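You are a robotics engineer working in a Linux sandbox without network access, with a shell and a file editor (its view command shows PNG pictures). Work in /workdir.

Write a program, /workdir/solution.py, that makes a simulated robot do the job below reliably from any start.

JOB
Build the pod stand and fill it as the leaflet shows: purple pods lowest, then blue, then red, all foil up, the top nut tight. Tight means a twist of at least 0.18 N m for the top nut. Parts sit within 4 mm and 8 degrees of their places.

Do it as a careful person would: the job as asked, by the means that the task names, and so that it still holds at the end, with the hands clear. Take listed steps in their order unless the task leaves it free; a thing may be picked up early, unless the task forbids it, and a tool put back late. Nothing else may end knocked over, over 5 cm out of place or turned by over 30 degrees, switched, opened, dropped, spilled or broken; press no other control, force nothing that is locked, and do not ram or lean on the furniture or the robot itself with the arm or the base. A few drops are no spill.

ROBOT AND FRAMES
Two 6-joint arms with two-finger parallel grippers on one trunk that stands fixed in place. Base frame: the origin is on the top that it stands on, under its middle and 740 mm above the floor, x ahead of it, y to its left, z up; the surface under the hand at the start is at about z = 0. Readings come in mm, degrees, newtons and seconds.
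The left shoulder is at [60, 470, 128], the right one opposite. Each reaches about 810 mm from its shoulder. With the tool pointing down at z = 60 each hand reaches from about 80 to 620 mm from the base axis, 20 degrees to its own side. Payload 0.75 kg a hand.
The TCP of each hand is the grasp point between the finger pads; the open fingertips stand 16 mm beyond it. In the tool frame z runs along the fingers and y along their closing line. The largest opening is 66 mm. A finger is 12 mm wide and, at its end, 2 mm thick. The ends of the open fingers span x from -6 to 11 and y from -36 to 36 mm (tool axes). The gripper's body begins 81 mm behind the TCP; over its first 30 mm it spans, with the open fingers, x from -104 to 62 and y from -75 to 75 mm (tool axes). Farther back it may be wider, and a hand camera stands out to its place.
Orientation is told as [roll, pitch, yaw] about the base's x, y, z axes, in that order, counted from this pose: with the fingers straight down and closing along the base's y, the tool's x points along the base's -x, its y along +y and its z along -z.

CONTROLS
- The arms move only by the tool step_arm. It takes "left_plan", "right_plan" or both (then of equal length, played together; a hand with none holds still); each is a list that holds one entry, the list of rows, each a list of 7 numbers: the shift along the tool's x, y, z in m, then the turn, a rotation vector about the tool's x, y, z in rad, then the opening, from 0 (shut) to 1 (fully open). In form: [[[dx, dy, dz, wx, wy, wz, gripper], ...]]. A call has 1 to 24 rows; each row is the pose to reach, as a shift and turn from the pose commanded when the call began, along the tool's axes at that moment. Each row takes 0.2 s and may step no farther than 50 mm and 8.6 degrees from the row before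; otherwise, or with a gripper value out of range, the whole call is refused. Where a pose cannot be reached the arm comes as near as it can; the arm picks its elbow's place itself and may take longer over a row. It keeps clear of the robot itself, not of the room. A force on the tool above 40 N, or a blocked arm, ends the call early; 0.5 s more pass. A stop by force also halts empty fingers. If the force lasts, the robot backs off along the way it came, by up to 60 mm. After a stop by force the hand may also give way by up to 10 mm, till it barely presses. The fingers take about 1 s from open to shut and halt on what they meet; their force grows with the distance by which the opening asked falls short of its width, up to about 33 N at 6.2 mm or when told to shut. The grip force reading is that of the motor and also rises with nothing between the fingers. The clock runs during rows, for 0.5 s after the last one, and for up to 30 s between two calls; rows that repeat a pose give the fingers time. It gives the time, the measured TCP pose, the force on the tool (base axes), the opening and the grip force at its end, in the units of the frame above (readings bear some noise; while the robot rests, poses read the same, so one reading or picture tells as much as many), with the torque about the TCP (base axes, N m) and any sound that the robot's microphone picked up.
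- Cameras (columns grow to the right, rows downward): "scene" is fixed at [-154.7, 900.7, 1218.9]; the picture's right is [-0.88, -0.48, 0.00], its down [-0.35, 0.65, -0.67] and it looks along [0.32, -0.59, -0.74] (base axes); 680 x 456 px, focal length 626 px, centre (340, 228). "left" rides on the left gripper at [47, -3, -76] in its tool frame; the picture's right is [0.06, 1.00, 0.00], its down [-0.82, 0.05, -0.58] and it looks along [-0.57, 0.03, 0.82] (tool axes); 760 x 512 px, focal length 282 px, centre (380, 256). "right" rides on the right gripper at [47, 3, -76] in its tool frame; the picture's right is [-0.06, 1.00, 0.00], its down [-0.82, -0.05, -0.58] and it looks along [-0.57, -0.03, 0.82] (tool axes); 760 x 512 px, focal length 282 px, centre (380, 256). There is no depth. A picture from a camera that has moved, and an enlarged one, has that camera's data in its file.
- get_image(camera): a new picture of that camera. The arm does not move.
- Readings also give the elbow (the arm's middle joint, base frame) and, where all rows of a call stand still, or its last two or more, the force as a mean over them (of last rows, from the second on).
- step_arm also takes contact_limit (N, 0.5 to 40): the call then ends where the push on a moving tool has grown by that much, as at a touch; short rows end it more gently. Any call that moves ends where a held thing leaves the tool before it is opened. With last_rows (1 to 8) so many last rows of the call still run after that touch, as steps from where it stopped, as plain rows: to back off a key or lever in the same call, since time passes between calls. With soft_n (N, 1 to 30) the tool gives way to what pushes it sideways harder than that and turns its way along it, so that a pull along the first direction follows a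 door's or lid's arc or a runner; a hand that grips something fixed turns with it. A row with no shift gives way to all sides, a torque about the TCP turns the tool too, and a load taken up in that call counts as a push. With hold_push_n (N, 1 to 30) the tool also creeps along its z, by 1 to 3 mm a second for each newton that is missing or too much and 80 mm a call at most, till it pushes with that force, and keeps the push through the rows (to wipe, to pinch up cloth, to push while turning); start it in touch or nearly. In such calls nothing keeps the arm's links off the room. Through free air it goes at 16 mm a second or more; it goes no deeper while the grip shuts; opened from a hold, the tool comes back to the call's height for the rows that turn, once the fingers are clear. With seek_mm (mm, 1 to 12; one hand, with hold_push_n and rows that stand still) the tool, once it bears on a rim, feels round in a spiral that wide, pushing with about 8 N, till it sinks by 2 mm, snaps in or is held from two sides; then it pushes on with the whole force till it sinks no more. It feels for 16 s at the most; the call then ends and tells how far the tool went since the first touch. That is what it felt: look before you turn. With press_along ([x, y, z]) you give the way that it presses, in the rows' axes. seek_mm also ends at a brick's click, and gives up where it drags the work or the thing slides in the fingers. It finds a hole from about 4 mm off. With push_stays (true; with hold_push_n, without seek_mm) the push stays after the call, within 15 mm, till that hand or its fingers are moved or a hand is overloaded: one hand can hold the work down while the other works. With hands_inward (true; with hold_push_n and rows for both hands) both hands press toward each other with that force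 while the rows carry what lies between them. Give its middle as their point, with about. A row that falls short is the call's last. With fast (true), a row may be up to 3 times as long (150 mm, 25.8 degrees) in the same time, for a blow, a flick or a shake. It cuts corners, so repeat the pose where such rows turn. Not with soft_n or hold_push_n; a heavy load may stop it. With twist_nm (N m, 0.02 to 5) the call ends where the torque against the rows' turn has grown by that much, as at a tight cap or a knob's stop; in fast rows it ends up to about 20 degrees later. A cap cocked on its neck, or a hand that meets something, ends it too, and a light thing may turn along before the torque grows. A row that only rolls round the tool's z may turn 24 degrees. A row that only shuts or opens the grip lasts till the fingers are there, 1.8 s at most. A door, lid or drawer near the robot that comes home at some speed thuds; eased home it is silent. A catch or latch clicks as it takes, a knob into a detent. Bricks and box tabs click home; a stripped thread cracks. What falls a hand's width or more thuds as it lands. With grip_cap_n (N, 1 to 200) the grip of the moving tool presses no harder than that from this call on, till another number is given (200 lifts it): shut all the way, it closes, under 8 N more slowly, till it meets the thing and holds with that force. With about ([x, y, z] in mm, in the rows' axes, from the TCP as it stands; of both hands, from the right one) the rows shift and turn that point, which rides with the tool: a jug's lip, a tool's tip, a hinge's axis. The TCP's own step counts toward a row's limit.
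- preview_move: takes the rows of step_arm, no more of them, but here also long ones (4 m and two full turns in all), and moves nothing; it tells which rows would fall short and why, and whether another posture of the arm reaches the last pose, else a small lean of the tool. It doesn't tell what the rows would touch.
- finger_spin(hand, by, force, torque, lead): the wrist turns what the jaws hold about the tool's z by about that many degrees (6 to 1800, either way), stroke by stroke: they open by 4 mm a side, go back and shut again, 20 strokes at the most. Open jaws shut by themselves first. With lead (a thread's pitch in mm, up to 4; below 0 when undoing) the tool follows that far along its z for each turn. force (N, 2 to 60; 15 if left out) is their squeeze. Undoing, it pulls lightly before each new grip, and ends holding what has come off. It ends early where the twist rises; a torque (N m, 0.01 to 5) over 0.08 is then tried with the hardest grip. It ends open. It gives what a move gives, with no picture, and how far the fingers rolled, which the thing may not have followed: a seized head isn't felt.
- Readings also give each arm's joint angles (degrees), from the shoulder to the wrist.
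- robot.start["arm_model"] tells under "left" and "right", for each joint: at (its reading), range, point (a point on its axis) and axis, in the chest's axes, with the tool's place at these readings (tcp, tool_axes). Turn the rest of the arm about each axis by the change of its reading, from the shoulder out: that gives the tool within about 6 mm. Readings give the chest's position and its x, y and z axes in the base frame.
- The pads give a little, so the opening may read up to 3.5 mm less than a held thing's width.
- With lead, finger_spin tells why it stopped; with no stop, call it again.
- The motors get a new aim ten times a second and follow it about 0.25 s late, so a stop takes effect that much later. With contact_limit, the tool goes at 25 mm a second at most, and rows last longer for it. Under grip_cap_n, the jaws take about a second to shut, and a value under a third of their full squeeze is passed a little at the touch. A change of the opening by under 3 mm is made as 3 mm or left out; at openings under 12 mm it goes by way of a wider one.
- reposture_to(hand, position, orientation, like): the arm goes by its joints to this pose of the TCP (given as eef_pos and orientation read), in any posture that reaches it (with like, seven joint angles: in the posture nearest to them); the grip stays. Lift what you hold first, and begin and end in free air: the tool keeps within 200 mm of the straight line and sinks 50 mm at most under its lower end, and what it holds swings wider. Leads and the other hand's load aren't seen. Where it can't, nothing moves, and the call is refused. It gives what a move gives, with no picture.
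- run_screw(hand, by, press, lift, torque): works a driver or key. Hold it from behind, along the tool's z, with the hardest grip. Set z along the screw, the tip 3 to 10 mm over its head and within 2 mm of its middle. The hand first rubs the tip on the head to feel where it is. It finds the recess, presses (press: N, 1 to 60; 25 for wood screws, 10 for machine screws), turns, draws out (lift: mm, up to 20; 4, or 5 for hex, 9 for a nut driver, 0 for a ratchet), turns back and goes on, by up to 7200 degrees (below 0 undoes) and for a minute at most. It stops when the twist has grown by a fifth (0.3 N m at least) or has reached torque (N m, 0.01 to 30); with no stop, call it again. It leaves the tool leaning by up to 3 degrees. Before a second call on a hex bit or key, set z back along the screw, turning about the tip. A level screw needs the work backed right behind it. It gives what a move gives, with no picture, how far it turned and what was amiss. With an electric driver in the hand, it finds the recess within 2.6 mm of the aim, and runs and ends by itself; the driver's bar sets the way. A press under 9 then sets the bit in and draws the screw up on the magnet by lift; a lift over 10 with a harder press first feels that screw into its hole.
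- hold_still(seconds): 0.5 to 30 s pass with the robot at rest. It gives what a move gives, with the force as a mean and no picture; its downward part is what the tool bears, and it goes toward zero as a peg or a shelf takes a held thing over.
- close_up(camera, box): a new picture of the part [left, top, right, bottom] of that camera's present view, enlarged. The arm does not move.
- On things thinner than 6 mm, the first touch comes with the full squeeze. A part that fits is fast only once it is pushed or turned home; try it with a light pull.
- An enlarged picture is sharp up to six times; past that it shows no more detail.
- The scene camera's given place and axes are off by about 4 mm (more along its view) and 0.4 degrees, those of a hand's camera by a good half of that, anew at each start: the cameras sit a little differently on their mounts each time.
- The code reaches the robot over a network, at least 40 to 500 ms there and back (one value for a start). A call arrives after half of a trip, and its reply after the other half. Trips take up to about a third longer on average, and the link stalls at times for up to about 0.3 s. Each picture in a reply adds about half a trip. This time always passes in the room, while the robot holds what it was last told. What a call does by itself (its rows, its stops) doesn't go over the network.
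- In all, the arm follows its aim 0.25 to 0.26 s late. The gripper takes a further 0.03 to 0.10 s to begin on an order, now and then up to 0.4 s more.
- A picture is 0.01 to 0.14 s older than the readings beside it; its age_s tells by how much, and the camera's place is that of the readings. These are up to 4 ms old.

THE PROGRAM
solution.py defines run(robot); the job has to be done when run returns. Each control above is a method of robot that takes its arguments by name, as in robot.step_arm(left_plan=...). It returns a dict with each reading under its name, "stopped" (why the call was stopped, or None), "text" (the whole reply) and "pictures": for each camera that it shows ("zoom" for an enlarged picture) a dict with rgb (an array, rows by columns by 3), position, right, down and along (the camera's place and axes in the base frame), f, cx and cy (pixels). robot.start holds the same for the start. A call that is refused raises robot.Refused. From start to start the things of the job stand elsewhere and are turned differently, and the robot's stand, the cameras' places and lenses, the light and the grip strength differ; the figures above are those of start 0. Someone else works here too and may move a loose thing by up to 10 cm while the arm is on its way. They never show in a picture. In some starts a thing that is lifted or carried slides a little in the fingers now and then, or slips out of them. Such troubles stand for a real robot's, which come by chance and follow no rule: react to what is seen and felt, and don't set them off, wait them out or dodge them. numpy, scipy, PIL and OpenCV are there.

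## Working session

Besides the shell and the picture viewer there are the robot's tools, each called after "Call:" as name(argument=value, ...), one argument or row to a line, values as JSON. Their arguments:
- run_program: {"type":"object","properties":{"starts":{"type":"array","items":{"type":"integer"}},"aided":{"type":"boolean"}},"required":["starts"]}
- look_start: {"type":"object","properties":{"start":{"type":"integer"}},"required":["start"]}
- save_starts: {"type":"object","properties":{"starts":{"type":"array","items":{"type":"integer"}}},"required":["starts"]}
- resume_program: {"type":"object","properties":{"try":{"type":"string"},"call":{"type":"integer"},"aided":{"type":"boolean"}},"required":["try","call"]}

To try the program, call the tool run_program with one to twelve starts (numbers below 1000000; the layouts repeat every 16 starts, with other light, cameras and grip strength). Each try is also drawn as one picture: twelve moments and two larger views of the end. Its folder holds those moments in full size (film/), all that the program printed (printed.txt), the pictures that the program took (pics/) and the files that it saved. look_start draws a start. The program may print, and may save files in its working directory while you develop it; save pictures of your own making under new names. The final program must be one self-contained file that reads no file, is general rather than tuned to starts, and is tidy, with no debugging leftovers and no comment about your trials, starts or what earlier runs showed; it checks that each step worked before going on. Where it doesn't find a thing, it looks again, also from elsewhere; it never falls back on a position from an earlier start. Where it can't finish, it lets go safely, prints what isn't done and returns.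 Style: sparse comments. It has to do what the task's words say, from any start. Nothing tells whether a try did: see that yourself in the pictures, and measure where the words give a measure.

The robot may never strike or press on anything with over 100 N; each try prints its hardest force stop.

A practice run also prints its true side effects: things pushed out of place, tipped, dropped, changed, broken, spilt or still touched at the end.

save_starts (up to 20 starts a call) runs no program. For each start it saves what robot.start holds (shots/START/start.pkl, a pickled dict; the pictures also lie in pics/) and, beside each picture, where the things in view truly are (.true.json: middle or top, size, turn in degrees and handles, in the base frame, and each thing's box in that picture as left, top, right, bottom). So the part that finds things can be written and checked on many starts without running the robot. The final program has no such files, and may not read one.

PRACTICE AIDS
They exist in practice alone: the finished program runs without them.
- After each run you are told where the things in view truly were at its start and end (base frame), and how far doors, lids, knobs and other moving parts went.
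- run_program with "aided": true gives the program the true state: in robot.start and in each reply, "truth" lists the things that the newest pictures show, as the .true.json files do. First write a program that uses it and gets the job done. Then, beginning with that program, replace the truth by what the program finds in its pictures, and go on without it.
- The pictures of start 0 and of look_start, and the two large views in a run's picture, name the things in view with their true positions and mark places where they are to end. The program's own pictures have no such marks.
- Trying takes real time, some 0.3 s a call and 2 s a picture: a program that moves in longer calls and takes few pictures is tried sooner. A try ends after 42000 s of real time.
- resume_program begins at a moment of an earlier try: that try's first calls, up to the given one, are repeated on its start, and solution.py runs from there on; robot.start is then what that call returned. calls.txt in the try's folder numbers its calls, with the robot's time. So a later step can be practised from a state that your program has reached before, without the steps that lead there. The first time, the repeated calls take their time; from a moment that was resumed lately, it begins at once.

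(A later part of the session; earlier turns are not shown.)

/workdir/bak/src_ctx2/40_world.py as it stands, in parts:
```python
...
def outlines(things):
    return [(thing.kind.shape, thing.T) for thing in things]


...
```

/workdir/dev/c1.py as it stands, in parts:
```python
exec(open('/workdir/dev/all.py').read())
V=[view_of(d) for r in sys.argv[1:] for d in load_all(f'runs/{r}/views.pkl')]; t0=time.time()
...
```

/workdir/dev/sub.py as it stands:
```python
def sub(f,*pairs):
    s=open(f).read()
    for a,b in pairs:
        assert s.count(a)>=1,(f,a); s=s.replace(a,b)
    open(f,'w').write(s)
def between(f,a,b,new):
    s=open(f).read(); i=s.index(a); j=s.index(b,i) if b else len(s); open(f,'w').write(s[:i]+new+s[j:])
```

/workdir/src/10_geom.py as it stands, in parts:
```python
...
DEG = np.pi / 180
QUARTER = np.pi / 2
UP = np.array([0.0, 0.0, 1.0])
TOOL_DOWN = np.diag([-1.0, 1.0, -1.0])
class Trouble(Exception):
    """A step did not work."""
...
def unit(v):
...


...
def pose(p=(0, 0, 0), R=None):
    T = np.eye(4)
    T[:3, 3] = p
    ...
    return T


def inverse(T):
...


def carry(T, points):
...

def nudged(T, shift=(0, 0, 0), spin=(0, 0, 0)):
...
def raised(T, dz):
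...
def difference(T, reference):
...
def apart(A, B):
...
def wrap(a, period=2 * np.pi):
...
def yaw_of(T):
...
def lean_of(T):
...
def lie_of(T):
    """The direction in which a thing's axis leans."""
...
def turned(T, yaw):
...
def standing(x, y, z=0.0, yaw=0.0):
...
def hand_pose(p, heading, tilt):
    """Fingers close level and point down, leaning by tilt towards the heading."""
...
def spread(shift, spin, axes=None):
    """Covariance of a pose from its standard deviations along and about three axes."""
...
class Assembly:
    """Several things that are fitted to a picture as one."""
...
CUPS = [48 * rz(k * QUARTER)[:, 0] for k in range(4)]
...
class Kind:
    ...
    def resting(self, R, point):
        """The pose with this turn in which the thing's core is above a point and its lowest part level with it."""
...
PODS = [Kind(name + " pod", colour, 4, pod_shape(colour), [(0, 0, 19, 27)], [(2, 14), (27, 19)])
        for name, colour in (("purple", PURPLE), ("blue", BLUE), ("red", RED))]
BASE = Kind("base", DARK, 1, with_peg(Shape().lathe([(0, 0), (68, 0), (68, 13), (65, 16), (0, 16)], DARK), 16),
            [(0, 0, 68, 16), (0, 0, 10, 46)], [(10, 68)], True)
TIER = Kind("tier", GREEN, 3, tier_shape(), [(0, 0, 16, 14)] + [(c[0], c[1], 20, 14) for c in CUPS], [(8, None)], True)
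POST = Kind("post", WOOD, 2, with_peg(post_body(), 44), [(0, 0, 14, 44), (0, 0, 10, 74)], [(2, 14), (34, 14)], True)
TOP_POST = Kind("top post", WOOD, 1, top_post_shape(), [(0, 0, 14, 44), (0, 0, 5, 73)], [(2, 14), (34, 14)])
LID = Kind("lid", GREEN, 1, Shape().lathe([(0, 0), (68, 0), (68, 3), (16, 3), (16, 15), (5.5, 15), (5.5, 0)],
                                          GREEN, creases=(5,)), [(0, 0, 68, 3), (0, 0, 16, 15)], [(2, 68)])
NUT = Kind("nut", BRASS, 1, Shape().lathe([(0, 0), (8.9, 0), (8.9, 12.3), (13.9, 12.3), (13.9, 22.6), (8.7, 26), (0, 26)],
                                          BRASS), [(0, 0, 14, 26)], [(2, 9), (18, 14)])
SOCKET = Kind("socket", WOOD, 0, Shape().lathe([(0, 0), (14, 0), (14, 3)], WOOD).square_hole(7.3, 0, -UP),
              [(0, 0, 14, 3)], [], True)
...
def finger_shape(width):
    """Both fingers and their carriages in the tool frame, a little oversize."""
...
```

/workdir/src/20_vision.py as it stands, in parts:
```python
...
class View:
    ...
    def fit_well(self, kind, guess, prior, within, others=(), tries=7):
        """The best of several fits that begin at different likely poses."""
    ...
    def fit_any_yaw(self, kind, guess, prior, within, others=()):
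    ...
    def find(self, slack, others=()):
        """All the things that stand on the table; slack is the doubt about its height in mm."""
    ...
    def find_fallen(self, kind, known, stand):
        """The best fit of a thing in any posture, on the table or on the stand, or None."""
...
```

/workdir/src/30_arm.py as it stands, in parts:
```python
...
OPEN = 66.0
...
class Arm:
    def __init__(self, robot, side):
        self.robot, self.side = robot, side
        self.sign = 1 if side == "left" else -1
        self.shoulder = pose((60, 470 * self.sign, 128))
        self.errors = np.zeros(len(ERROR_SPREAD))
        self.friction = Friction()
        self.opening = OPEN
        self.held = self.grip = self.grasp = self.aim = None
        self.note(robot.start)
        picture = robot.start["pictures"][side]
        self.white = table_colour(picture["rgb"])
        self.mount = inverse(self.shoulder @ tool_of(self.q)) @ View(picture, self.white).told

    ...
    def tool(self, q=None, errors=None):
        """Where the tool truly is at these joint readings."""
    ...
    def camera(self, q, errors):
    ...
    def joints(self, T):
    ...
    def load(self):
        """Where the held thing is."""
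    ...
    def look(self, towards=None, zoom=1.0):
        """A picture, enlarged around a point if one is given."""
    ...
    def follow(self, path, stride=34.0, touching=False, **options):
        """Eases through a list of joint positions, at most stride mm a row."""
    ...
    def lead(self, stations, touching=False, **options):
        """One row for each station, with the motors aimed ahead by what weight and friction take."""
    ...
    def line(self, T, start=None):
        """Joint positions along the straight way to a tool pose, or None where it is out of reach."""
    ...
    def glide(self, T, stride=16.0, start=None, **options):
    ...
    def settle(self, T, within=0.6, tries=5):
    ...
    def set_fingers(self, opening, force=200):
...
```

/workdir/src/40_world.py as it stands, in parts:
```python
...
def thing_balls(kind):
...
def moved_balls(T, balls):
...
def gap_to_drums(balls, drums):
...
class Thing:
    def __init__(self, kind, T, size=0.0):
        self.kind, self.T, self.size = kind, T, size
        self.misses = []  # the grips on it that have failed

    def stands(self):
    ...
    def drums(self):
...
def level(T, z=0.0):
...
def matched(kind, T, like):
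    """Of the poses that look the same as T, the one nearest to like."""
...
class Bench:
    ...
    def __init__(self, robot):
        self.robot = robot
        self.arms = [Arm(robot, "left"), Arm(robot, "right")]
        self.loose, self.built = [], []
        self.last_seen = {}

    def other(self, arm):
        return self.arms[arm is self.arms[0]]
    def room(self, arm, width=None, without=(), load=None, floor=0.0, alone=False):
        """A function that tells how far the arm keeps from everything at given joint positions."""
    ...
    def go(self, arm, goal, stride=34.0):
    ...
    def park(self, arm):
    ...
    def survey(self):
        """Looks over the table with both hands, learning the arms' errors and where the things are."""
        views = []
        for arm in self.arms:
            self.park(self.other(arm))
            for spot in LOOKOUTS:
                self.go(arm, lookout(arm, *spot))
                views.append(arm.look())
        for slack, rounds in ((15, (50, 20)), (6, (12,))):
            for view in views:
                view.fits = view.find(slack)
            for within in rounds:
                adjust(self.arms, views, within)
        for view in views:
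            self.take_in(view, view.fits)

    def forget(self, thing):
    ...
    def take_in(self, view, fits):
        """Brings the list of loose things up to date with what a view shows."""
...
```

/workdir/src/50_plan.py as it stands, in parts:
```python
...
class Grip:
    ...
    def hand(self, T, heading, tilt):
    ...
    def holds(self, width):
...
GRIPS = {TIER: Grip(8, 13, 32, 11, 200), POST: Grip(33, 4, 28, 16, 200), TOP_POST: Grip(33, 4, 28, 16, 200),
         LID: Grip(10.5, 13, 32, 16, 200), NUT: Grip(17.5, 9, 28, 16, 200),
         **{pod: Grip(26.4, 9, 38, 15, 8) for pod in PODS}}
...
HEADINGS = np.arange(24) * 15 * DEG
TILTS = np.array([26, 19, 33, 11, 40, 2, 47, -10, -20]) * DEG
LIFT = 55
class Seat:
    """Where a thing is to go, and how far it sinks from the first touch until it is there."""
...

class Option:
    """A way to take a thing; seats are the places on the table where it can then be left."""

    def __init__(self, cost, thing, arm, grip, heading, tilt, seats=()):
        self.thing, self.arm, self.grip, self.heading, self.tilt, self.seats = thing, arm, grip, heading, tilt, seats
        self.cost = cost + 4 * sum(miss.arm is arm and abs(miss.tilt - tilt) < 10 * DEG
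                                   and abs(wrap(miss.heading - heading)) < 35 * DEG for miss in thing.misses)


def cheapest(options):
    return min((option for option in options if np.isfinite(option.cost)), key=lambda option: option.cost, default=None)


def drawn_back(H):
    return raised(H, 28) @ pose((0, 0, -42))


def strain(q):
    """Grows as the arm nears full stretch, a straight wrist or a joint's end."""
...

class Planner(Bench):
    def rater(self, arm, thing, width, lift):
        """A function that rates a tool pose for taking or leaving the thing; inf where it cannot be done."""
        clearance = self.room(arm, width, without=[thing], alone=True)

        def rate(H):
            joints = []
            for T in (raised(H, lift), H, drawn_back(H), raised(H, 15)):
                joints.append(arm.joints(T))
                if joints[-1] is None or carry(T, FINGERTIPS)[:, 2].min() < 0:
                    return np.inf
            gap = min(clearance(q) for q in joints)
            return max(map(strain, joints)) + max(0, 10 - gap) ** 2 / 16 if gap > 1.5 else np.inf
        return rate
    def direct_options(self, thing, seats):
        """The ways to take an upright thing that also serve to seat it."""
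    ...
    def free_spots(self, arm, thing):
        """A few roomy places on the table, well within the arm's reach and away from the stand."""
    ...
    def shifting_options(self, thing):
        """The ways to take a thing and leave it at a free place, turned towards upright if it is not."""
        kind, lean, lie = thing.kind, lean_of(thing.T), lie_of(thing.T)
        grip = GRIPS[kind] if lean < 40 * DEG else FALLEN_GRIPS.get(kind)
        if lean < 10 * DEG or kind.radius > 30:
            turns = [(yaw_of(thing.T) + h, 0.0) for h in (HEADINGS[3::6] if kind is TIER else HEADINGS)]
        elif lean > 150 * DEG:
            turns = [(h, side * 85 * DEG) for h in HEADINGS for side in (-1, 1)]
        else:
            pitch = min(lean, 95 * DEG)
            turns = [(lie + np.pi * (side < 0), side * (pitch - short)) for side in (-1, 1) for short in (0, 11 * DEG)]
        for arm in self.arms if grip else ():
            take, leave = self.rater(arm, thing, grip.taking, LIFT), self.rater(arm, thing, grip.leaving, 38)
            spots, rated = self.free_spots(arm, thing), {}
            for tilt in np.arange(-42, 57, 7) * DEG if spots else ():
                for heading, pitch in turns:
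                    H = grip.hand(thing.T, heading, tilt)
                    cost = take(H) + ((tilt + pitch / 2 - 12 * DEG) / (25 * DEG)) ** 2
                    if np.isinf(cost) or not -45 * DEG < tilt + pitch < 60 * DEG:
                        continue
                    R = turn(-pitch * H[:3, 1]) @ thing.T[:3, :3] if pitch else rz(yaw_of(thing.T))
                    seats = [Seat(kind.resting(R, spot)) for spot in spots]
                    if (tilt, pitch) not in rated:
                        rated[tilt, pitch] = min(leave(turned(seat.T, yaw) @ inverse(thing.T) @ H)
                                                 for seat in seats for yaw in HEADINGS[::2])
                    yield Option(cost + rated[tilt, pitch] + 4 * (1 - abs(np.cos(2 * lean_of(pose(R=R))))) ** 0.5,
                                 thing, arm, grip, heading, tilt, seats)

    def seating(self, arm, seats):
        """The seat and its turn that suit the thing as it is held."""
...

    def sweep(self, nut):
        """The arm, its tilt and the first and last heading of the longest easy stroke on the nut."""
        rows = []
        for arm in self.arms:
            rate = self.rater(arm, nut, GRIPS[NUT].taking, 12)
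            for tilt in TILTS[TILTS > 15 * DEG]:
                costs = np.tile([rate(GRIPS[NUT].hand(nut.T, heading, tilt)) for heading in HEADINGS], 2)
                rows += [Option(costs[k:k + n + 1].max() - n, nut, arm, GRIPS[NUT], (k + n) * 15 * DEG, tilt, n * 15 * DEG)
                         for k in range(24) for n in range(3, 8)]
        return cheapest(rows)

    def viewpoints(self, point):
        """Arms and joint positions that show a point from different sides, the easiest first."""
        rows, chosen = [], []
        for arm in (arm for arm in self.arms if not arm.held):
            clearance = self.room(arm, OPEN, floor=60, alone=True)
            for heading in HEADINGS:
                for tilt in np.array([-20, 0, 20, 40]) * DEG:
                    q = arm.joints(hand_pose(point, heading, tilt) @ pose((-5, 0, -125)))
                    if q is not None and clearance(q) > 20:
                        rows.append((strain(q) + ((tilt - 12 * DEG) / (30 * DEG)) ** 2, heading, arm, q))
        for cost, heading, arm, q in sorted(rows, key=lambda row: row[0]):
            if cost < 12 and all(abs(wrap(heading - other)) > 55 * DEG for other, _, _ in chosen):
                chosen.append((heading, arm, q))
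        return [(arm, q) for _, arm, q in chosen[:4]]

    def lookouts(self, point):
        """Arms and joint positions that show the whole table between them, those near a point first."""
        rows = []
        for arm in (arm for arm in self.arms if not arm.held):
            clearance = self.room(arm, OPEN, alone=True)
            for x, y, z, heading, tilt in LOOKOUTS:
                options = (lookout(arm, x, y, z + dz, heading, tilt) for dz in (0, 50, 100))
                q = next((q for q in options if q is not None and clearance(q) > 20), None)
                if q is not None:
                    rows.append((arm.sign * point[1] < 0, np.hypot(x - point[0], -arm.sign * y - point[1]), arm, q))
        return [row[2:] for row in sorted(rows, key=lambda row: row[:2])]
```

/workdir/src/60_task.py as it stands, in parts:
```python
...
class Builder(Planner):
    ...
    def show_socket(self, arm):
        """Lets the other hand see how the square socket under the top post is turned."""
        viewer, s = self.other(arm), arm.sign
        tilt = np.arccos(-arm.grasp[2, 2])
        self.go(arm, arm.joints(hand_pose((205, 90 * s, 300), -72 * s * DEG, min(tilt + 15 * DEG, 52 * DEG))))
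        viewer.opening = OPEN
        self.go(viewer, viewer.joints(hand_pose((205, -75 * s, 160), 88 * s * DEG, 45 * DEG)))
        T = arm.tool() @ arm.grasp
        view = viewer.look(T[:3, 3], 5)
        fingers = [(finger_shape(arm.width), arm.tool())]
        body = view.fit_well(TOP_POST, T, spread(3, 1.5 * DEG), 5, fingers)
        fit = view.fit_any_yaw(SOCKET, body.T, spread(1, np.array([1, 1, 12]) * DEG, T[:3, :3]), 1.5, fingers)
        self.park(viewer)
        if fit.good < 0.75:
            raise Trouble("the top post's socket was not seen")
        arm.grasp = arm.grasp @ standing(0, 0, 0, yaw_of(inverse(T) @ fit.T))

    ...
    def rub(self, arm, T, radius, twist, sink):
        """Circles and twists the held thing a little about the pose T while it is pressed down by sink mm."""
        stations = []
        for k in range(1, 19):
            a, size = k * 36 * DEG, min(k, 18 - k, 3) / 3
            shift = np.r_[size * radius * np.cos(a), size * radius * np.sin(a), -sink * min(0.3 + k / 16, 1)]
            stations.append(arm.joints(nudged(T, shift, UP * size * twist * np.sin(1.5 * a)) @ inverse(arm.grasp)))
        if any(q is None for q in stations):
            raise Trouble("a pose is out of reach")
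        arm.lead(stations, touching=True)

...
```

```bash
cd /workdir && python - <<'EOF'
import sys; sys.path.insert(0,'dev')
from sub import *
sub('src/40_world.py',('''        self.misses = []  # the grips on it that have failed
''',''),
('''        self.last_seen = {}
''','''        self.last_seen = {}
        self.tried = []  # the grips tried since the stand last grew
'''))
between('src/50_plan.py','class Option:','def drawn_back','''class Option:
    """A way to take a thing, with the places on the table where it can be left or the angle it can be turned by."""

    def __init__(self, cost, thing, arm, grip, heading, tilt, seats=(), span=0.0):
        self.cost, self.thing, self.arm, self.grip, self.heading, self.tilt = cost, thing, arm, grip, heading, tilt
        self.seats, self.span, self.T = seats, span, thing.T

    def resembles(self, other):
        return (self.arm is other.arm and apart(self.T, other.T) < 15 and abs(self.tilt - other.tilt) < 10 * DEG
                and abs(wrap(self.heading - other.heading)) < 35 * DEG)


''')
sub('src/50_plan.py',('''class Planner(Bench):
''','''class Planner(Bench):
    def cheapest(self, options):
        return min((option for option in options if np.isfinite(option.cost)), default=None,
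                   key=lambda option: option.cost + 4 * sum(map(option.resembles, self.tried)))

'''),
('''            turns = [(yaw_of(thing.T) + h, 0.0) for h''','''            turns = [(yaw_of(thing.T) + h, 0, 0) for h'''),
('''[(h, side * 85 * DEG) for''','''[(h, side * 85 * DEG, 0) for'''),
('''            pitch = min(lean, 95 * DEG)
            turns = [(lie + np.pi * (side < 0), side * (pitch - short)) for side in (-1, 1) for short in (0, 11 * DEG)]''',
'''            turns = [(lie + np.pi * (side < 0), side * (min(lean, 95 * DEG) - short * 11 * DEG), short)
                     for side in (-1, 1) for short in (0, 1)]'''),
('for heading, pitch in turns:','for heading, pitch, short in turns:'),
('''                    cost = take(H) + ((tilt + pitch / 2 - 12 * DEG) / (25 * DEG)) ** 2
                    if np.isinf(cost) or not -45 * DEG < tilt + pitch < 60 * DEG:
                        continue''','''                    if not -45 * DEG < tilt + pitch < 60 * DEG or np.isinf(cost := take(H)):
                        continue
                    cost += 1.5 * short + ((tilt + pitch / 2 - 12 * DEG) / (25 * DEG)) ** 2'''),
('''                    yield Option(cost + rated[tilt, pitch] + 4 * (1 - abs(np.cos(2 * lean_of(pose(R=R))))) ** 0.5,
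                                 thing, arm, grip, heading, tilt, seats)''','''                    yield Option(cost + rated[tilt, pitch], thing, arm, grip, heading, tilt, seats)'''))
between('src/50_plan.py','    def sweep','    def lookouts','''    def strokes(self, nut):
        """The ways to turn the nut; the longer, the cheaper."""
        grip = GRIPS[NUT]
        for arm in self.arms:
            rate = self.rater(arm, nut, grip.taking, 12)
            for tilt in TILTS[TILTS > 15 * DEG]:
                costs = np.tile([rate(grip.hand(nut.T, heading, tilt)) for heading in HEADINGS], 2)
                yield from (Option(costs[k:k + n + 1].max() - n, nut, arm, grip, (k + n) * 15 * DEG, tilt, span=n * 15 * DEG)
                            for k in range(24) for n in range(3, 8))

    def viewpoints(self, point, arms):
        """Arms and joint positions that show a point from different sides, the easiest first."""
        rows, chosen = [], []
        for arm in arms:
            clearance = self.room(arm, OPEN, floor=60, alone=True)
            for heading in HEADINGS:
                for tilt in np.array([-20, 0, 20, 40]) * DEG:
                    q = arm.joints(hand_pose(point, heading, tilt) @ pose((-5, 0, -115)))
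                    if q is not None and clearance(q) > 15:
                        rows.append((strain(q) + ((tilt - 12 * DEG) / (30 * DEG)) ** 2, heading, arm, q))
        for cost, heading, arm, q in sorted(rows, key=lambda row: row[0]):
            if cost < 12 and all(abs(wrap(heading - other)) > 55 * DEG for other, _, _ in chosen):
                chosen.append((heading, arm, q))
        return [(arm, q) for _, arm, q in chosen[:4]]

''')
sub('src/50_plan.py',('''        for arm in (arm for arm in self.arms if not arm.held):
''','''        for arm in self.arms:
'''))
EOF
cat > src/60_watch.py <<'EOF'


# ---------------------------------------------------------------- keeping track

STEPS = [TIER] + [PODS[0]] * 4 + [POST, TIER] + [PODS[1]] * 4 + [POST, TIER] + [PODS[2]] * 4 + [TOP_POST, LID, NUT]
CUP_FLOOR = 3.5
THREAD = 8.0  # the nut slides down the stud until it is this high above the lid


class Watcher(Planner):
    def parts(self, *kinds):
        return [thing for thing in self.built if thing.kind in kinds]

    def steps_left(self):
        left = list(STEPS)
        for thing in self.built[1:]:
            left.remove(thing.kind)
        return left

    def seats_for(self, kind):
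        if kind in PODS:
            cups = [self.parts(TIER)[PODS.index(kind)].T @ pose(cup + CUP_FLOOR * UP) for cup in CUPS]
            return [Seat(T, 13.5 - CUP_FLOOR) for T in cups if all(apart(T, pod.T) > 15 for pod in self.parts(kind))]
        if kind in (LID, NUT):
            post = self.parts(TOP_POST)[0].T
            return [Seat(raised(post, 44), 29) if kind is LID else Seat(raised(post, 59 + THREAD), 14 - THREAD)]
        peg = self.parts(BASE, POST)[-1]
        foot = peg.kind.height - 30
        return [Seat(raised(peg.T, foot), 30) if kind is TIER else Seat(raised(peg.T, foot + 14), 16)]

    def uppermost(self):
        """The top tier with its peg and all that is on it."""
        tiers = self.parts(TIER)
        return [thing for thing in self.built if not tiers or thing.T[2, 3] > tiers[-1].T[2, 3] - 44.5]

    def top(self):
        return np.r_[self.built[0].T[:2, 3], max(thing.T[2, 3] + thing.kind.drums[0, 3] for thing in self.built)]

    def strays(self):
        """Loose things that lie on the stand."""
        return [thing for thing in self.loose
                if apart(thing.T, self.built[0].T) < 85 and carry(thing.T, thing.kind.core)[2] > thing.kind.core[2] + 9]

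    def missing(self, kind):
        return sum(thing.kind is kind for thing in self.loose + self.built) < kind.count

    def around(self, arm, without=None):
        """Outlines of all that may hide a thing from this arm's camera."""
        things = outlines(thing for thing in self.loose + self.built if thing is not without)
        return things + [(arm.held.kind.shape, arm.load())] if arm.held else things

    def scan(self, arm):
        view = arm.look()
        cover = outlines(self.built + [thing for thing in self.loose if not thing.stands()])
        self.take_in(view, view.find(3, cover + ([(arm.held.kind.shape, arm.load())] if arm.held else [])))
        return view

    def scan_from(self, arm, q):
        self.park(self.other(arm))
        arm.opening = OPEN
        self.go(arm, q)
        return self.scan(arm)

    def sight(self, view, thing):
        """Measures a loose thing closely; False if it is not there."""
        if thing.stands():
            prior = spread((6, 6, 1), np.array([0.4, 0.4, 6]) * DEG)
        else:
            prior = spread((5, 5, 5 if thing in self.strays() else 2), 8 * DEG)
        fit = view.fit_well(thing.kind, thing.T, prior, 4, self.around(view.arm, thing), 3 if thing.stands() else 15)
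        if fit.good < thing.kind.fair or fit.seen < 0.3:
            return False
        thing.T, thing.size = fit.T, fit.size
        if thing.stands():
            thing.T = level(fit.T)
        return True

    def sight_held(self, view):
        """Measures how a thing sits in the fingers; False if it is not seen there."""
        arm, kind = view.arm, view.arm.held.kind
        guess, closing = arm.load(), arm.tool()[:3, 1]
        axes = np.c_[unit(np.cross(closing, guess[:3, 2])), closing, guess[:3, 2]]
        near, far = (spread((3 * k, 1.5, 3 * k), np.array([1.5, 4, 4 if kind.square else 0.01]) * k * DEG, axes) for k in (1, 3))
        fit = view.fit_well(kind, guess, near, 5)
        if fit.good < kind.fair + 0.15:
            fit = max(fit, view.fit_well(kind, guess, far, 6, tries=25), key=lambda other: other.good + 0.05 * (other is fit))
        if fit.good > kind.fair:
            arm.grasp = inverse(arm.tool()) @ fit.T
        return fit.good > kind.fair

    def outline_of_stand(self):
        frame = level(self.built[0].T, self.top()[2])
        return Assembly([(shape, inverse(frame) @ T) for shape, T in outlines(self.uppermost())]), frame

    def move_stand(self, change):
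        for thing in self.built:
            thing.T = change @ thing.T

    def sight_stand(self, view):
        """Follows the stand by its upper parts; returns how the view shows it moved, None if it is not there."""
        stand, frame = self.outline_of_stand()
        cover = outlines(self.strays()) + ([(view.arm.held.kind.shape, view.arm.load())] if view.arm.held else [])
        fit = view.fit_well(stand, frame, spread((2, 2, 1), np.array([0.25, 0.25, 2]) * DEG), 3, cover, 4)
        if fit.size < 200:
            return np.eye(4)
        if fit.good < 0.36:
            return None
        flat = level(fit.T, frame[2, 3])
        self.move_stand(flat @ inverse(frame))
        view.T = flat @ inverse(fit.T) @ view.T
        return fit.T @ inverse(frame)

    def find_stand(self, view):
        """Looks for the stand within a hand's width of where it was."""
        stand, frame = self.outline_of_stand()
        prior = spread((15, 15, 1), np.array([0.25, 0.25, 15]) * DEG)
        fits = [view.fit(stand, nudged(frame, (x, y, 0), UP * yaw * DEG), prior, 10) for yaw in (0, 30, -30)
                for x in range(-100, 101, 25) for y in range(-100, 101, 25) if np.hypot(x, y) < 115]
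        fit = max(fits, key=lambda fit: fit.good * min(fit.size, 600))
        if fit.good > 0.45 and fit.size > 300:
            self.move_stand(level(fit.T, frame[2, 3]) @ inverse(frame))
            return self.sight_stand(view)

    def judge(self, view, thing, T):
        """Whether a thing is at this pose (None if the view cannot tell), and the pose that it is seen in."""
        kind = thing.kind
        prior = spread((1.5, 1.5, 4), np.array([3, 3, 4 if kind.square else 0.01]) * DEG)
        fit = view.fit_well(kind, T, prior, 4, self.around(view.arm, thing), 4)
        height, lean = (4.5, 9) if kind in PODS else (3.0, 5)
        there = apart(fit.T, T) < 4 and abs(fit.T[2, 3] - T[2, 3]) < height and lean_of(fit.T) < lean * DEG
        return (there and fit.good > kind.fair) if fit.seen > 0.45 else None, fit.T

    def adopt(self, view, thing):
        """Adds a thing to the stand if it is the next one and is seen in its seat."""
        if thing not in self.strays() or thing.kind is not self.steps_left()[0]:
            return False
        seat = min(self.seats_for(thing.kind), key=lambda seat: apart(seat.T, thing.T))
        there, seen = self.judge(view, thing, matched(thing.kind, seat.T, thing.T))
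        if there:
            thing.T = standing(*seat.T[:3, 3], yaw_of(seen))
            self.loose.remove(thing)
            self.built.append(thing)
        return bool(there)

    def exposed(self):
        """The parts of the stand that nothing covers."""
        tiers, lids = self.parts(TIER), self.parts(LID)
        return [thing for thing in self.built[1:] if thing.T[2, 3] > (lids or tiers)[-1].T[2, 3] - 1]

    def inspect(self):
        """Makes sure where the stand is, and takes the parts that have left their seats off its list."""
        doubts, found = dict.fromkeys(self.exposed(), 0), False
        for arm, q in self.viewpoints(self.top(), [arm for arm in self.arms if not arm.held]):
            view = self.scan_from(arm, q)
            if self.sight_stand(view) is None and self.find_stand(view) is None:
                continue
            found = True
            for thing in list(doubts):
                there, _ = self.judge(view, thing, thing.T)
                if there:
                    del doubts[thing]
                elif there is not None:
                    doubts[thing] += 1
            for thing in self.strays():
                self.adopt(view, thing)
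            if not doubts:
                break
        if not found:
            raise Trouble("the stand was not found")
        for thing in [thing for thing in doubts if doubts[thing] > 1]:
            for gone in [t for t in self.built if t is thing or (thing.kind not in PODS and t.T[2, 3] > thing.T[2, 3])]:
                self.built.remove(gone)
                self.forget(gone)

    def search(self, kind):
        """Looks for a thing, first around the place where it was last seen and then all over the table."""
        point = np.r_[self.last_seen.get(kind, (340, 0))[:2], 15]
        places = self.viewpoints(point, self.arms)[:3] + self.lookouts(point)
        if self.built and np.hypot(*(point - self.top())[:2]) < 130:
            places = self.viewpoints(self.top(), self.arms)[:2] + places
        for arm, q in places:
            view = self.scan_from(arm, q)
            if self.missing(kind) and (fit := view.find_fallen(kind, self.loose + self.built, self.built)):
                self.loose.append(Thing(kind, fit.T, fit.size))
            if not self.missing(kind):
                return
        raise Trouble(f"a {kind.name} was not found")
EOF
rm src/60_task.py; cat > src/70_handle.py <<'EOF'


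# ---------------------------------------------------------------- handling

class Handler(Watcher):
    def take(self, option):
        """Picks a thing up, unless a close look calls for a new plan; tells whether it did."""
        thing, arm, grip = option.thing, option.arm, option.grip
        kind, before = thing.kind, thing.T
        self.tried.append(option)
        view = self.scan_from(arm, arm.joints(drawn_back(grip.hand(before, option.heading, option.tilt))))
        if thing not in self.loose or thing.kind is not kind or self.adopt(view, thing):
            return False
        if not self.sight(view, thing):
            self.forget(thing)
            return False
        if 10 * DEG < lean_of(before) < 150 * DEG and kind.radius < 30:
            swing = wrap(lie_of(thing.T) - lie_of(before))
        else:
            swing = wrap(yaw_of(thing.T) - yaw_of(before), QUARTER) * (kind.square and lean_of(before) < QUARTER)
        H = grip.hand(thing.T, option.heading + swing, option.tilt)
        changed = apart(before, thing.T) > 12 or abs(lean_of(thing.T) - lean_of(before)) > 12 * DEG or abs(swing) > 12 * DEG
        if changed or np.isinf(self.rater(arm, thing, grip.taking, LIFT)(H)):
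            self.tried.remove(option)
            return False
        arm.opening = grip.taking
        arm.glide(raised(H, 15))
        arm.settle(raised(H, 15), 1.5, 2)
        arm.glide(H, 6.0)
        arm.settle(H, 0.9, 4)
        arm.set_fingers(0, grip.force)
        if not grip.holds(arm.width):
            raise Trouble(f"the fingers missed the {kind.name}")
        self.loose.remove(thing)
        arm.held, arm.grip, arm.grasp, arm.attempts = thing, grip, inverse(arm.tool()) @ thing.T, 0
        arm.grasp[1, 3] -= carry(arm.grasp, grip.height * UP)[1]
        arm.glide(raised(H, LIFT), 14.0)
        return True

    def hover(self, arm, seats):
        """Brings the held thing over the seat that suits it best."""
        self.park(self.other(arm))
        seat = self.seating(arm, seats)
        self.go(arm, arm.joints(raised(seat.T, seat.hover) @ inverse(arm.grasp)), 28.0)
        return seat

    def release(self, arm):
        thing, H = arm.held, arm.tool()
        thing.T = arm.load()
        if lean_of(thing.T) < 15 * DEG and thing.T[2, 3] < 12:
            thing.T = level(thing.T)
        self.loose.append(thing)
        arm.held = None
        arm.set_fingers(arm.grip.leaving)
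        self.withdraw(arm, H)
        return thing

    def withdraw(self, arm, H):
        arm.glide(raised(H, 18), 12.0)
        arm.glide(drawn_back(H), 16.0)
        arm.set_fingers(OPEN)

    def put_down(self, arm, seats=()):
        """Sets the held thing down on a free place on the table."""
        kind = arm.held.kind
        if not seats:
            leaning = lean_of(arm.tool() @ arm.grasp @ inverse(arm.tool() @ pose(R=TOOL_DOWN))) > 60 * DEG
            R = arm.load()[:3, :3] if leaning else np.eye(3)
            seats = [Seat(kind.resting(R, spot)) for spot in self.free_spots(arm, arm.held)]
        if not seats:
            raise Trouble("there is no free place on the table")
        seat = self.hover(arm, seats)
        seen = self.sight_held(self.scan(arm))
        others = np.vstack([thing.drums() for thing in self.loose + self.built])
        if arm.width < 5 or gap_to_drums(moved_balls(seat.T, thing_balls(kind)), others) < 5:
            raise Trouble(f"the {kind.name} cannot be set down here")
        back = inverse(arm.grasp)
        arm.glide(raised(seat.T, 7) @ back, 8.0)
        if seen:
            arm.glide(raised(seat.T, -2) @ back, 2.5, touching=True)
        self.release(arm)

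    def shift(self, thing):
        """Sets a thing upright or at a better place; if it cannot be reached, a neighbour of it."""
        near = sorted((t for t in self.loose if apart(t.T, thing.T) < 130), key=lambda t: apart(t.T, thing.T))
        option = next(filter(None, (self.cheapest(self.shifting_options(t)) for t in near)), None)
        if option is None:
            raise Trouble(f"the {thing.kind.name} cannot be reached")
        if self.take(option):
            self.put_down(option.arm, option.seats)

    def free(self, arm):
        """Lifts a hand clear after a step has gone wrong, and notes whether it has lost what it held."""
        if arm.held:
            arm.set_fingers(0, arm.grip.force)
            if arm.width < 5:
                arm.held.T = arm.load()
                self.forget(arm.held)
                arm.held = None
        elif arm.opening < 5:
            arm.set_fingers(max(arm.width + 10, 20))
        clearance = self.room(arm, load=arm.held and (arm.held.kind, arm.grasp), floor=28)
        for _ in range(5):
            H = arm.tool()
            path = arm.line(raised(H, 16)) or arm.line(H @ pose((0, 0, -16)))
            if clearance(arm.q) > 12 or path is None:
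                break
            arm.follow(path, 8.0, touching=True)

    def show_socket(self, arm):
        """Lets the other hand see how the square socket under the top post is turned."""
        viewer, s = self.other(arm), arm.sign
        tilt = min(np.arccos(-arm.grasp[2, 2]) + 15 * DEG, 52 * DEG)
        rooms = self.room(arm, load=(TOP_POST, arm.grasp), alone=True), self.room(viewer, OPEN, alone=True)
        for x in (205, 165, 450, 490):
            goals = (arm.joints(hand_pose((x, 90 * s, 300), (x / 12 - 89) * s * DEG, tilt)),
                     viewer.joints(hand_pose((x, -75 * s, 160), 88 * s * DEG, 45 * DEG)))
            if all(q is not None and clearance(q) > 15 for q, clearance in zip(goals, rooms)):
                break
        else:
            raise Trouble("there is no room to look at the top post's socket")
        self.go(arm, goals[0], 28.0)
        viewer.opening = OPEN
        self.go(viewer, goals[1])
        self.sight_held(arm.look())
        T = arm.load()
        view = viewer.look(T[:3, 3], 5)
        fingers = [(finger_shape(arm.width), arm.tool())]
        body = view.fit_well(TOP_POST, T, spread(3, 1.5 * DEG), 5, fingers)
        fit = view.fit_any_yaw(SOCKET, body.T, spread(1, np.array([1, 1, 12]) * DEG, T[:3, :3]), 1.5, fingers)
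        if fit.good < 0.75:
            raise Trouble("the top post's socket was not seen")
        arm.grasp = arm.grasp @ standing(0, 0, 0, yaw_of(inverse(T) @ fit.T))

    def line_up(self, arm):
        """Brings the held thing over its seat and measures both; returns the seat as this arm finds it."""
        kind = arm.held.kind
        for _ in range(3):
            seat = self.hover(arm, self.seats_for(kind))
            view = arm.look()
            if not self.sight_held(view):
                raise Trouble(f"the {kind.name} is not in the hand as it should be")
            change = self.sight_stand(view)
            if change is None:
                raise Trouble("the stand is not where it was")
            seat.T = change @ seat.T
            off = difference(arm.load(), raised(seat.T, seat.hover))
            if np.linalg.norm(off[:3]) < 9 and np.linalg.norm(off[3:]) < 8 * DEG:
                return seat
        raise Trouble(f"the {kind.name} does not stay as it is held")

    def rub(self, arm, T, radius, twist, sink):
        """Circles and twists the held thing a little about the pose T while it is pressed down by sink mm."""
        stations = []
        for k in range(1, 19):
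            a, size = k * 36 * DEG, min(k, 18 - k, 3) / 3
            shift = np.r_[size * radius * np.cos(a), size * radius * np.sin(a), -sink * min(0.3 + k / 16, 1)]
            stations.append(arm.joints(nudged(T, shift, UP * size * twist * np.sin(1.5 * a)) @ inverse(arm.grasp)))
        arm.lead(stations, touching=True)

    def lower(self, arm, seat):
        """Feels the held thing into its seat."""
        kind, back, entry = arm.held.kind, inverse(arm.grasp), raised(seat.T, seat.depth)
        entered = max(seat.depth - 4.5, 3)

        def height():
            return arm.load()[2, 3] - seat.T[2, 3]

        arm.glide(raised(entry, 5) @ back, 8.0)
        arm.settle(raised(entry, 3.5) @ back, 0.8, 4)
        if kind in PODS:
            arm.glide(raised(entry, -8) @ back, 3.0, touching=True)
        for radius, twist in ((1.5, 2), (2.5, 3), (4, 5)):
            if height() > entered:
                self.rub(arm, entry, radius, twist * DEG, 7)
        if height() > entered + 0.5:
            raise Trouble(f"the {kind.name} does not enter its seat")
        arm.glide(raised(seat.T, -1 if kind in PODS else -3) @ back, 5.0, touching=True)
        for radius, sink in ((1, 5), (1.5, 9)):
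            if height() > (2.5 if kind in PODS else 1.8):
                self.rub(arm, seat.T, radius, 1.5 * DEG, sink)
        if height() > 3:
            raise Trouble(f"the {kind.name} does not go home")

    def insert(self, arm):
        """Puts the held thing in its place and looks whether it sits there and has left the pods in theirs."""
        arm.attempts += 1
        if arm.held.kind is TOP_POST:
            self.show_socket(arm)
        self.lower(arm, self.line_up(arm))
        thing = self.release(arm)
        view = arm.look()
        if self.sight_stand(view) is None or not self.adopt(view, thing):
            raise Trouble(f"the {thing.kind.name} does not sit right")
        if any(self.judge(view, pod, pod.T)[0] is False for pod in self.exposed() if pod.kind in PODS and pod is not thing):
            raise Trouble("a pod may have left its cup")
EOF
cat > src/80_job.py <<'EOF'


# ---------------------------------------------------------------- the job

PITCH = 1.25
SNUG, TIGHT = 0.15, (0.22, 0.22, 0.22, 0.19)  # twists in N m that end a stroke
PLAY = 12 * DEG  # tightening winds the square pegs up by this much


class Builder(Handler):
    tight = False

    def sight_nut(self, arm):
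        """Measures the nut on its stud; returns its height above the lid."""
        nut, lid = self.parts(NUT)[0], self.parts(LID)[0]
        view = arm.look()
        if self.sight_stand(view) is None:
            raise Trouble("the stand is not where it was")
        fit = view.fit_well(NUT, nut.T, spread((1, 1, 2), (DEG, DEG, 1e-4)), 3, tries=4)
        if fit.good < NUT.fair or apart(fit.T, lid.T) > 4:
            raise Trouble("the nut is not seen on its stud")
        nut.T[2, 3] = fit.T[2, 3]
        return nut.T[2, 3] - lid.T[2, 3] - LID.height

    def stroke(self, way, first, angle, step, torque):
        """Grips the nut at the first heading and turns it by the angle; tells whether the twist stopped it."""
        arm, nut = way.arm, way.thing

        def arc(start, end, step, sink=0.0):
            return [arm.joints(way.grip.hand(raised(nut.T, -sink), heading, way.tilt))
                    for heading in np.linspace(start, end, 2 + int(abs(end - start) / step))[1:]]

        now = np.arctan2(-arm.tool()[0, 1], arm.tool()[1, 1])
        arm.lead(arc(first + wrap(now - first), first, 6 * DEG))
        arm.settle(way.grip.hand(nut.T, first, way.tilt), 0.9, 3)
        arm.set_fingers(0)
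        if not way.grip.holds(arm.width):
            raise Trouble("the fingers missed the nut")
        try:
            arm.lead(arc(first, first + angle, step, 2.0), touching=True, twist_nm=torque)
            stopped = False
        except Interrupted as stop:
            if "torque" not in str(stop):
                raise
            stopped = True
        arm.set_fingers(way.grip.taking)
        return stopped

    def tighten(self):
        """Runs the nut down stroke by stroke, tightens it, and turns the wound-up tiers back in line."""
        way = self.cheapest(self.strokes(self.parts(NUT)[0]))
        if way is None:
            raise Trouble("the nut cannot be reached")
        self.tried.append(way)
        arm, nut, middle = way.arm, way.thing, way.heading - way.span / 2
        self.park(self.other(arm))
        arm.opening = OPEN
        self.go(arm, arm.joints(drawn_back(way.grip.hand(nut.T, middle, way.tilt))))
        gap = self.sight_nut(arm)
        arm.opening = way.grip.taking
        for height in (15, 0):
            arm.glide(raised(way.grip.hand(nut.T, middle, way.tilt), height), 10.0)
        for _ in range(int(1.5 * THREAD / PITCH * 2 * np.pi / way.span)):
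            stopped = self.stroke(way, way.heading, -way.span, 5 * DEG, SNUG)
            gap = self.sight_nut(arm)
            if stopped and gap < 2.5:
                break
        else:
            raise Trouble("the nut does not run down")
        if not any(self.stroke(way, middle + 22 * DEG, -44 * DEG, 2 * DEG, torque) for torque in TIGHT):
            raise Trouble("the nut does not come tight")
        self.stroke(way, middle - PLAY / 2, PLAY, 2 * DEG, 0.1)
        self.withdraw(arm, arm.tool())
        if self.sight_nut(arm) > 2.5:
            raise Trouble("the nut is not down on the lid")
        self.tight = True

    def hemmed_in(self):
        """A thing that can be taken now but not beside the finished stand, if there is one."""
        for thing in [thing for thing in self.loose if apart(thing.T, self.built[0].T) < 200]:
            self.built.append(Thing(BASE, raised(self.built[0].T, 190)))
            reachable = any(option.cost < 14 for option in self.shifting_options(thing))
            self.built.pop()
            if not reachable and self.cheapest(self.shifting_options(thing)):
                return thing

    def fetch(self, kind):
        """Picks up a thing of this kind, or does what has to be done before that."""
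        strays = self.strays()
        obstacle = next((thing for thing in strays if thing.kind is not kind), None) or (kind is TIER and self.hemmed_in())
        if obstacle:
            return self.shift(obstacle)
        things, seats = strays or [thing for thing in self.loose if thing.kind is kind], self.seats_for(kind)
        option = self.cheapest(option for thing in things for option in self.direct_options(thing, seats))
        if option is None:
            return self.shift(things[0])
        if kind is LID:  # it will hide the stand from the hand that holds it
            for arm, q in self.viewpoints(self.top(), [option.arm])[:1]:
                if self.sight_stand(self.scan_from(arm, q)) is None:
                    raise Trouble("the stand is not where it was")
        self.take(option)

    def begin(self):
        if not self.loose:
            self.survey()
        if self.missing(BASE):
            self.search(BASE)
        self.built = [thing for thing in self.loose if thing.kind is BASE][-1:]
        self.loose = [thing for thing in self.loose if thing.kind is not BASE]

    def advance(self):
        """Does the next thing that there is to do."""
        arm = next((arm for arm in self.arms if arm.held), None)
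        left = self.steps_left()
        if not self.built:
            self.begin()
        elif not left:
            self.tighten()
        elif arm and arm.held.kind is left[0] and arm.attempts < 3:
            self.insert(arm)
        elif arm:
            self.put_down(arm)
        elif self.missing(left[0]):
            self.search(left[0])
        else:
            self.fetch(left[0])

    def recover(self):
        for arm in self.arms:
            self.free(arm)
        if self.built:
            self.inspect()

    def build(self):
        trouble, most, moves, failures = None, 0, 0, 0
        while not self.tight:
            if len(self.built) > most:
                most, moves, failures, self.tried = len(self.built), 0, 0, []
            if moves > 30 or failures > 8:
                raise trouble or Trouble("the work does not get on")
            moves += 1
            try:
                if trouble:
                    self.recover()
                trouble = None
                self.advance()
            except Trouble as new:
                trouble, failures = new, failures + 1
                print(f"Trying again: {trouble}.")

    def leave(self):
        """Sets down whatever is still held and takes both hands away."""
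        for arm in self.arms:
            for _ in range(3):
                try:
                    self.free(arm)
                    if arm.held:
                        self.put_down(arm)
                    self.park(arm)
                    break
                except Trouble as trouble:
                    print(f"The {arm.side} hand is not clear yet: {trouble}.")


def run(robot):
    builder = Builder(robot)
    try:
        builder.build()
        print("The stand is built and filled, and its nut is tight.")
    except Trouble as trouble:
        left = [f"place a {kind.name}" for kind in builder.steps_left()] + ["tighten the nut"]
        print(f"Stopped: {trouble}. Not done: {', '.join(left)}.")
    builder.leave()
EOF
python - <<'EOF'
import sys; sys.path.insert(0,'/workdir/dev')
from sub import *
sub('/workdir/src/30_arm.py',('''self.grasp = self.aim = None
''','''self.grasp = self.aim = None
        self.attempts = 0  # to seat the held thing
'''))
sub('/workdir/src/70_handle.py',('''            leaning = lean_of(arm.tool() @ arm.grasp @ inverse(arm.tool() @ pose(R=TOOL_DOWN))) > 60 * DEG
            R = arm.load()[:3, :3] if leaning else np.eye(3)
''','''            R = np.eye(3) if -arm.grasp[2, 2] > np.cos(60 * DEG) else arm.load()[:3, :3]
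'''))
sub('/workdir/src/60_watch.py',('return (there and fit.good > kind.fair) if','return bool(there and fit.good > kind.fair) if'))
EOF
```

```text
(no output)
```

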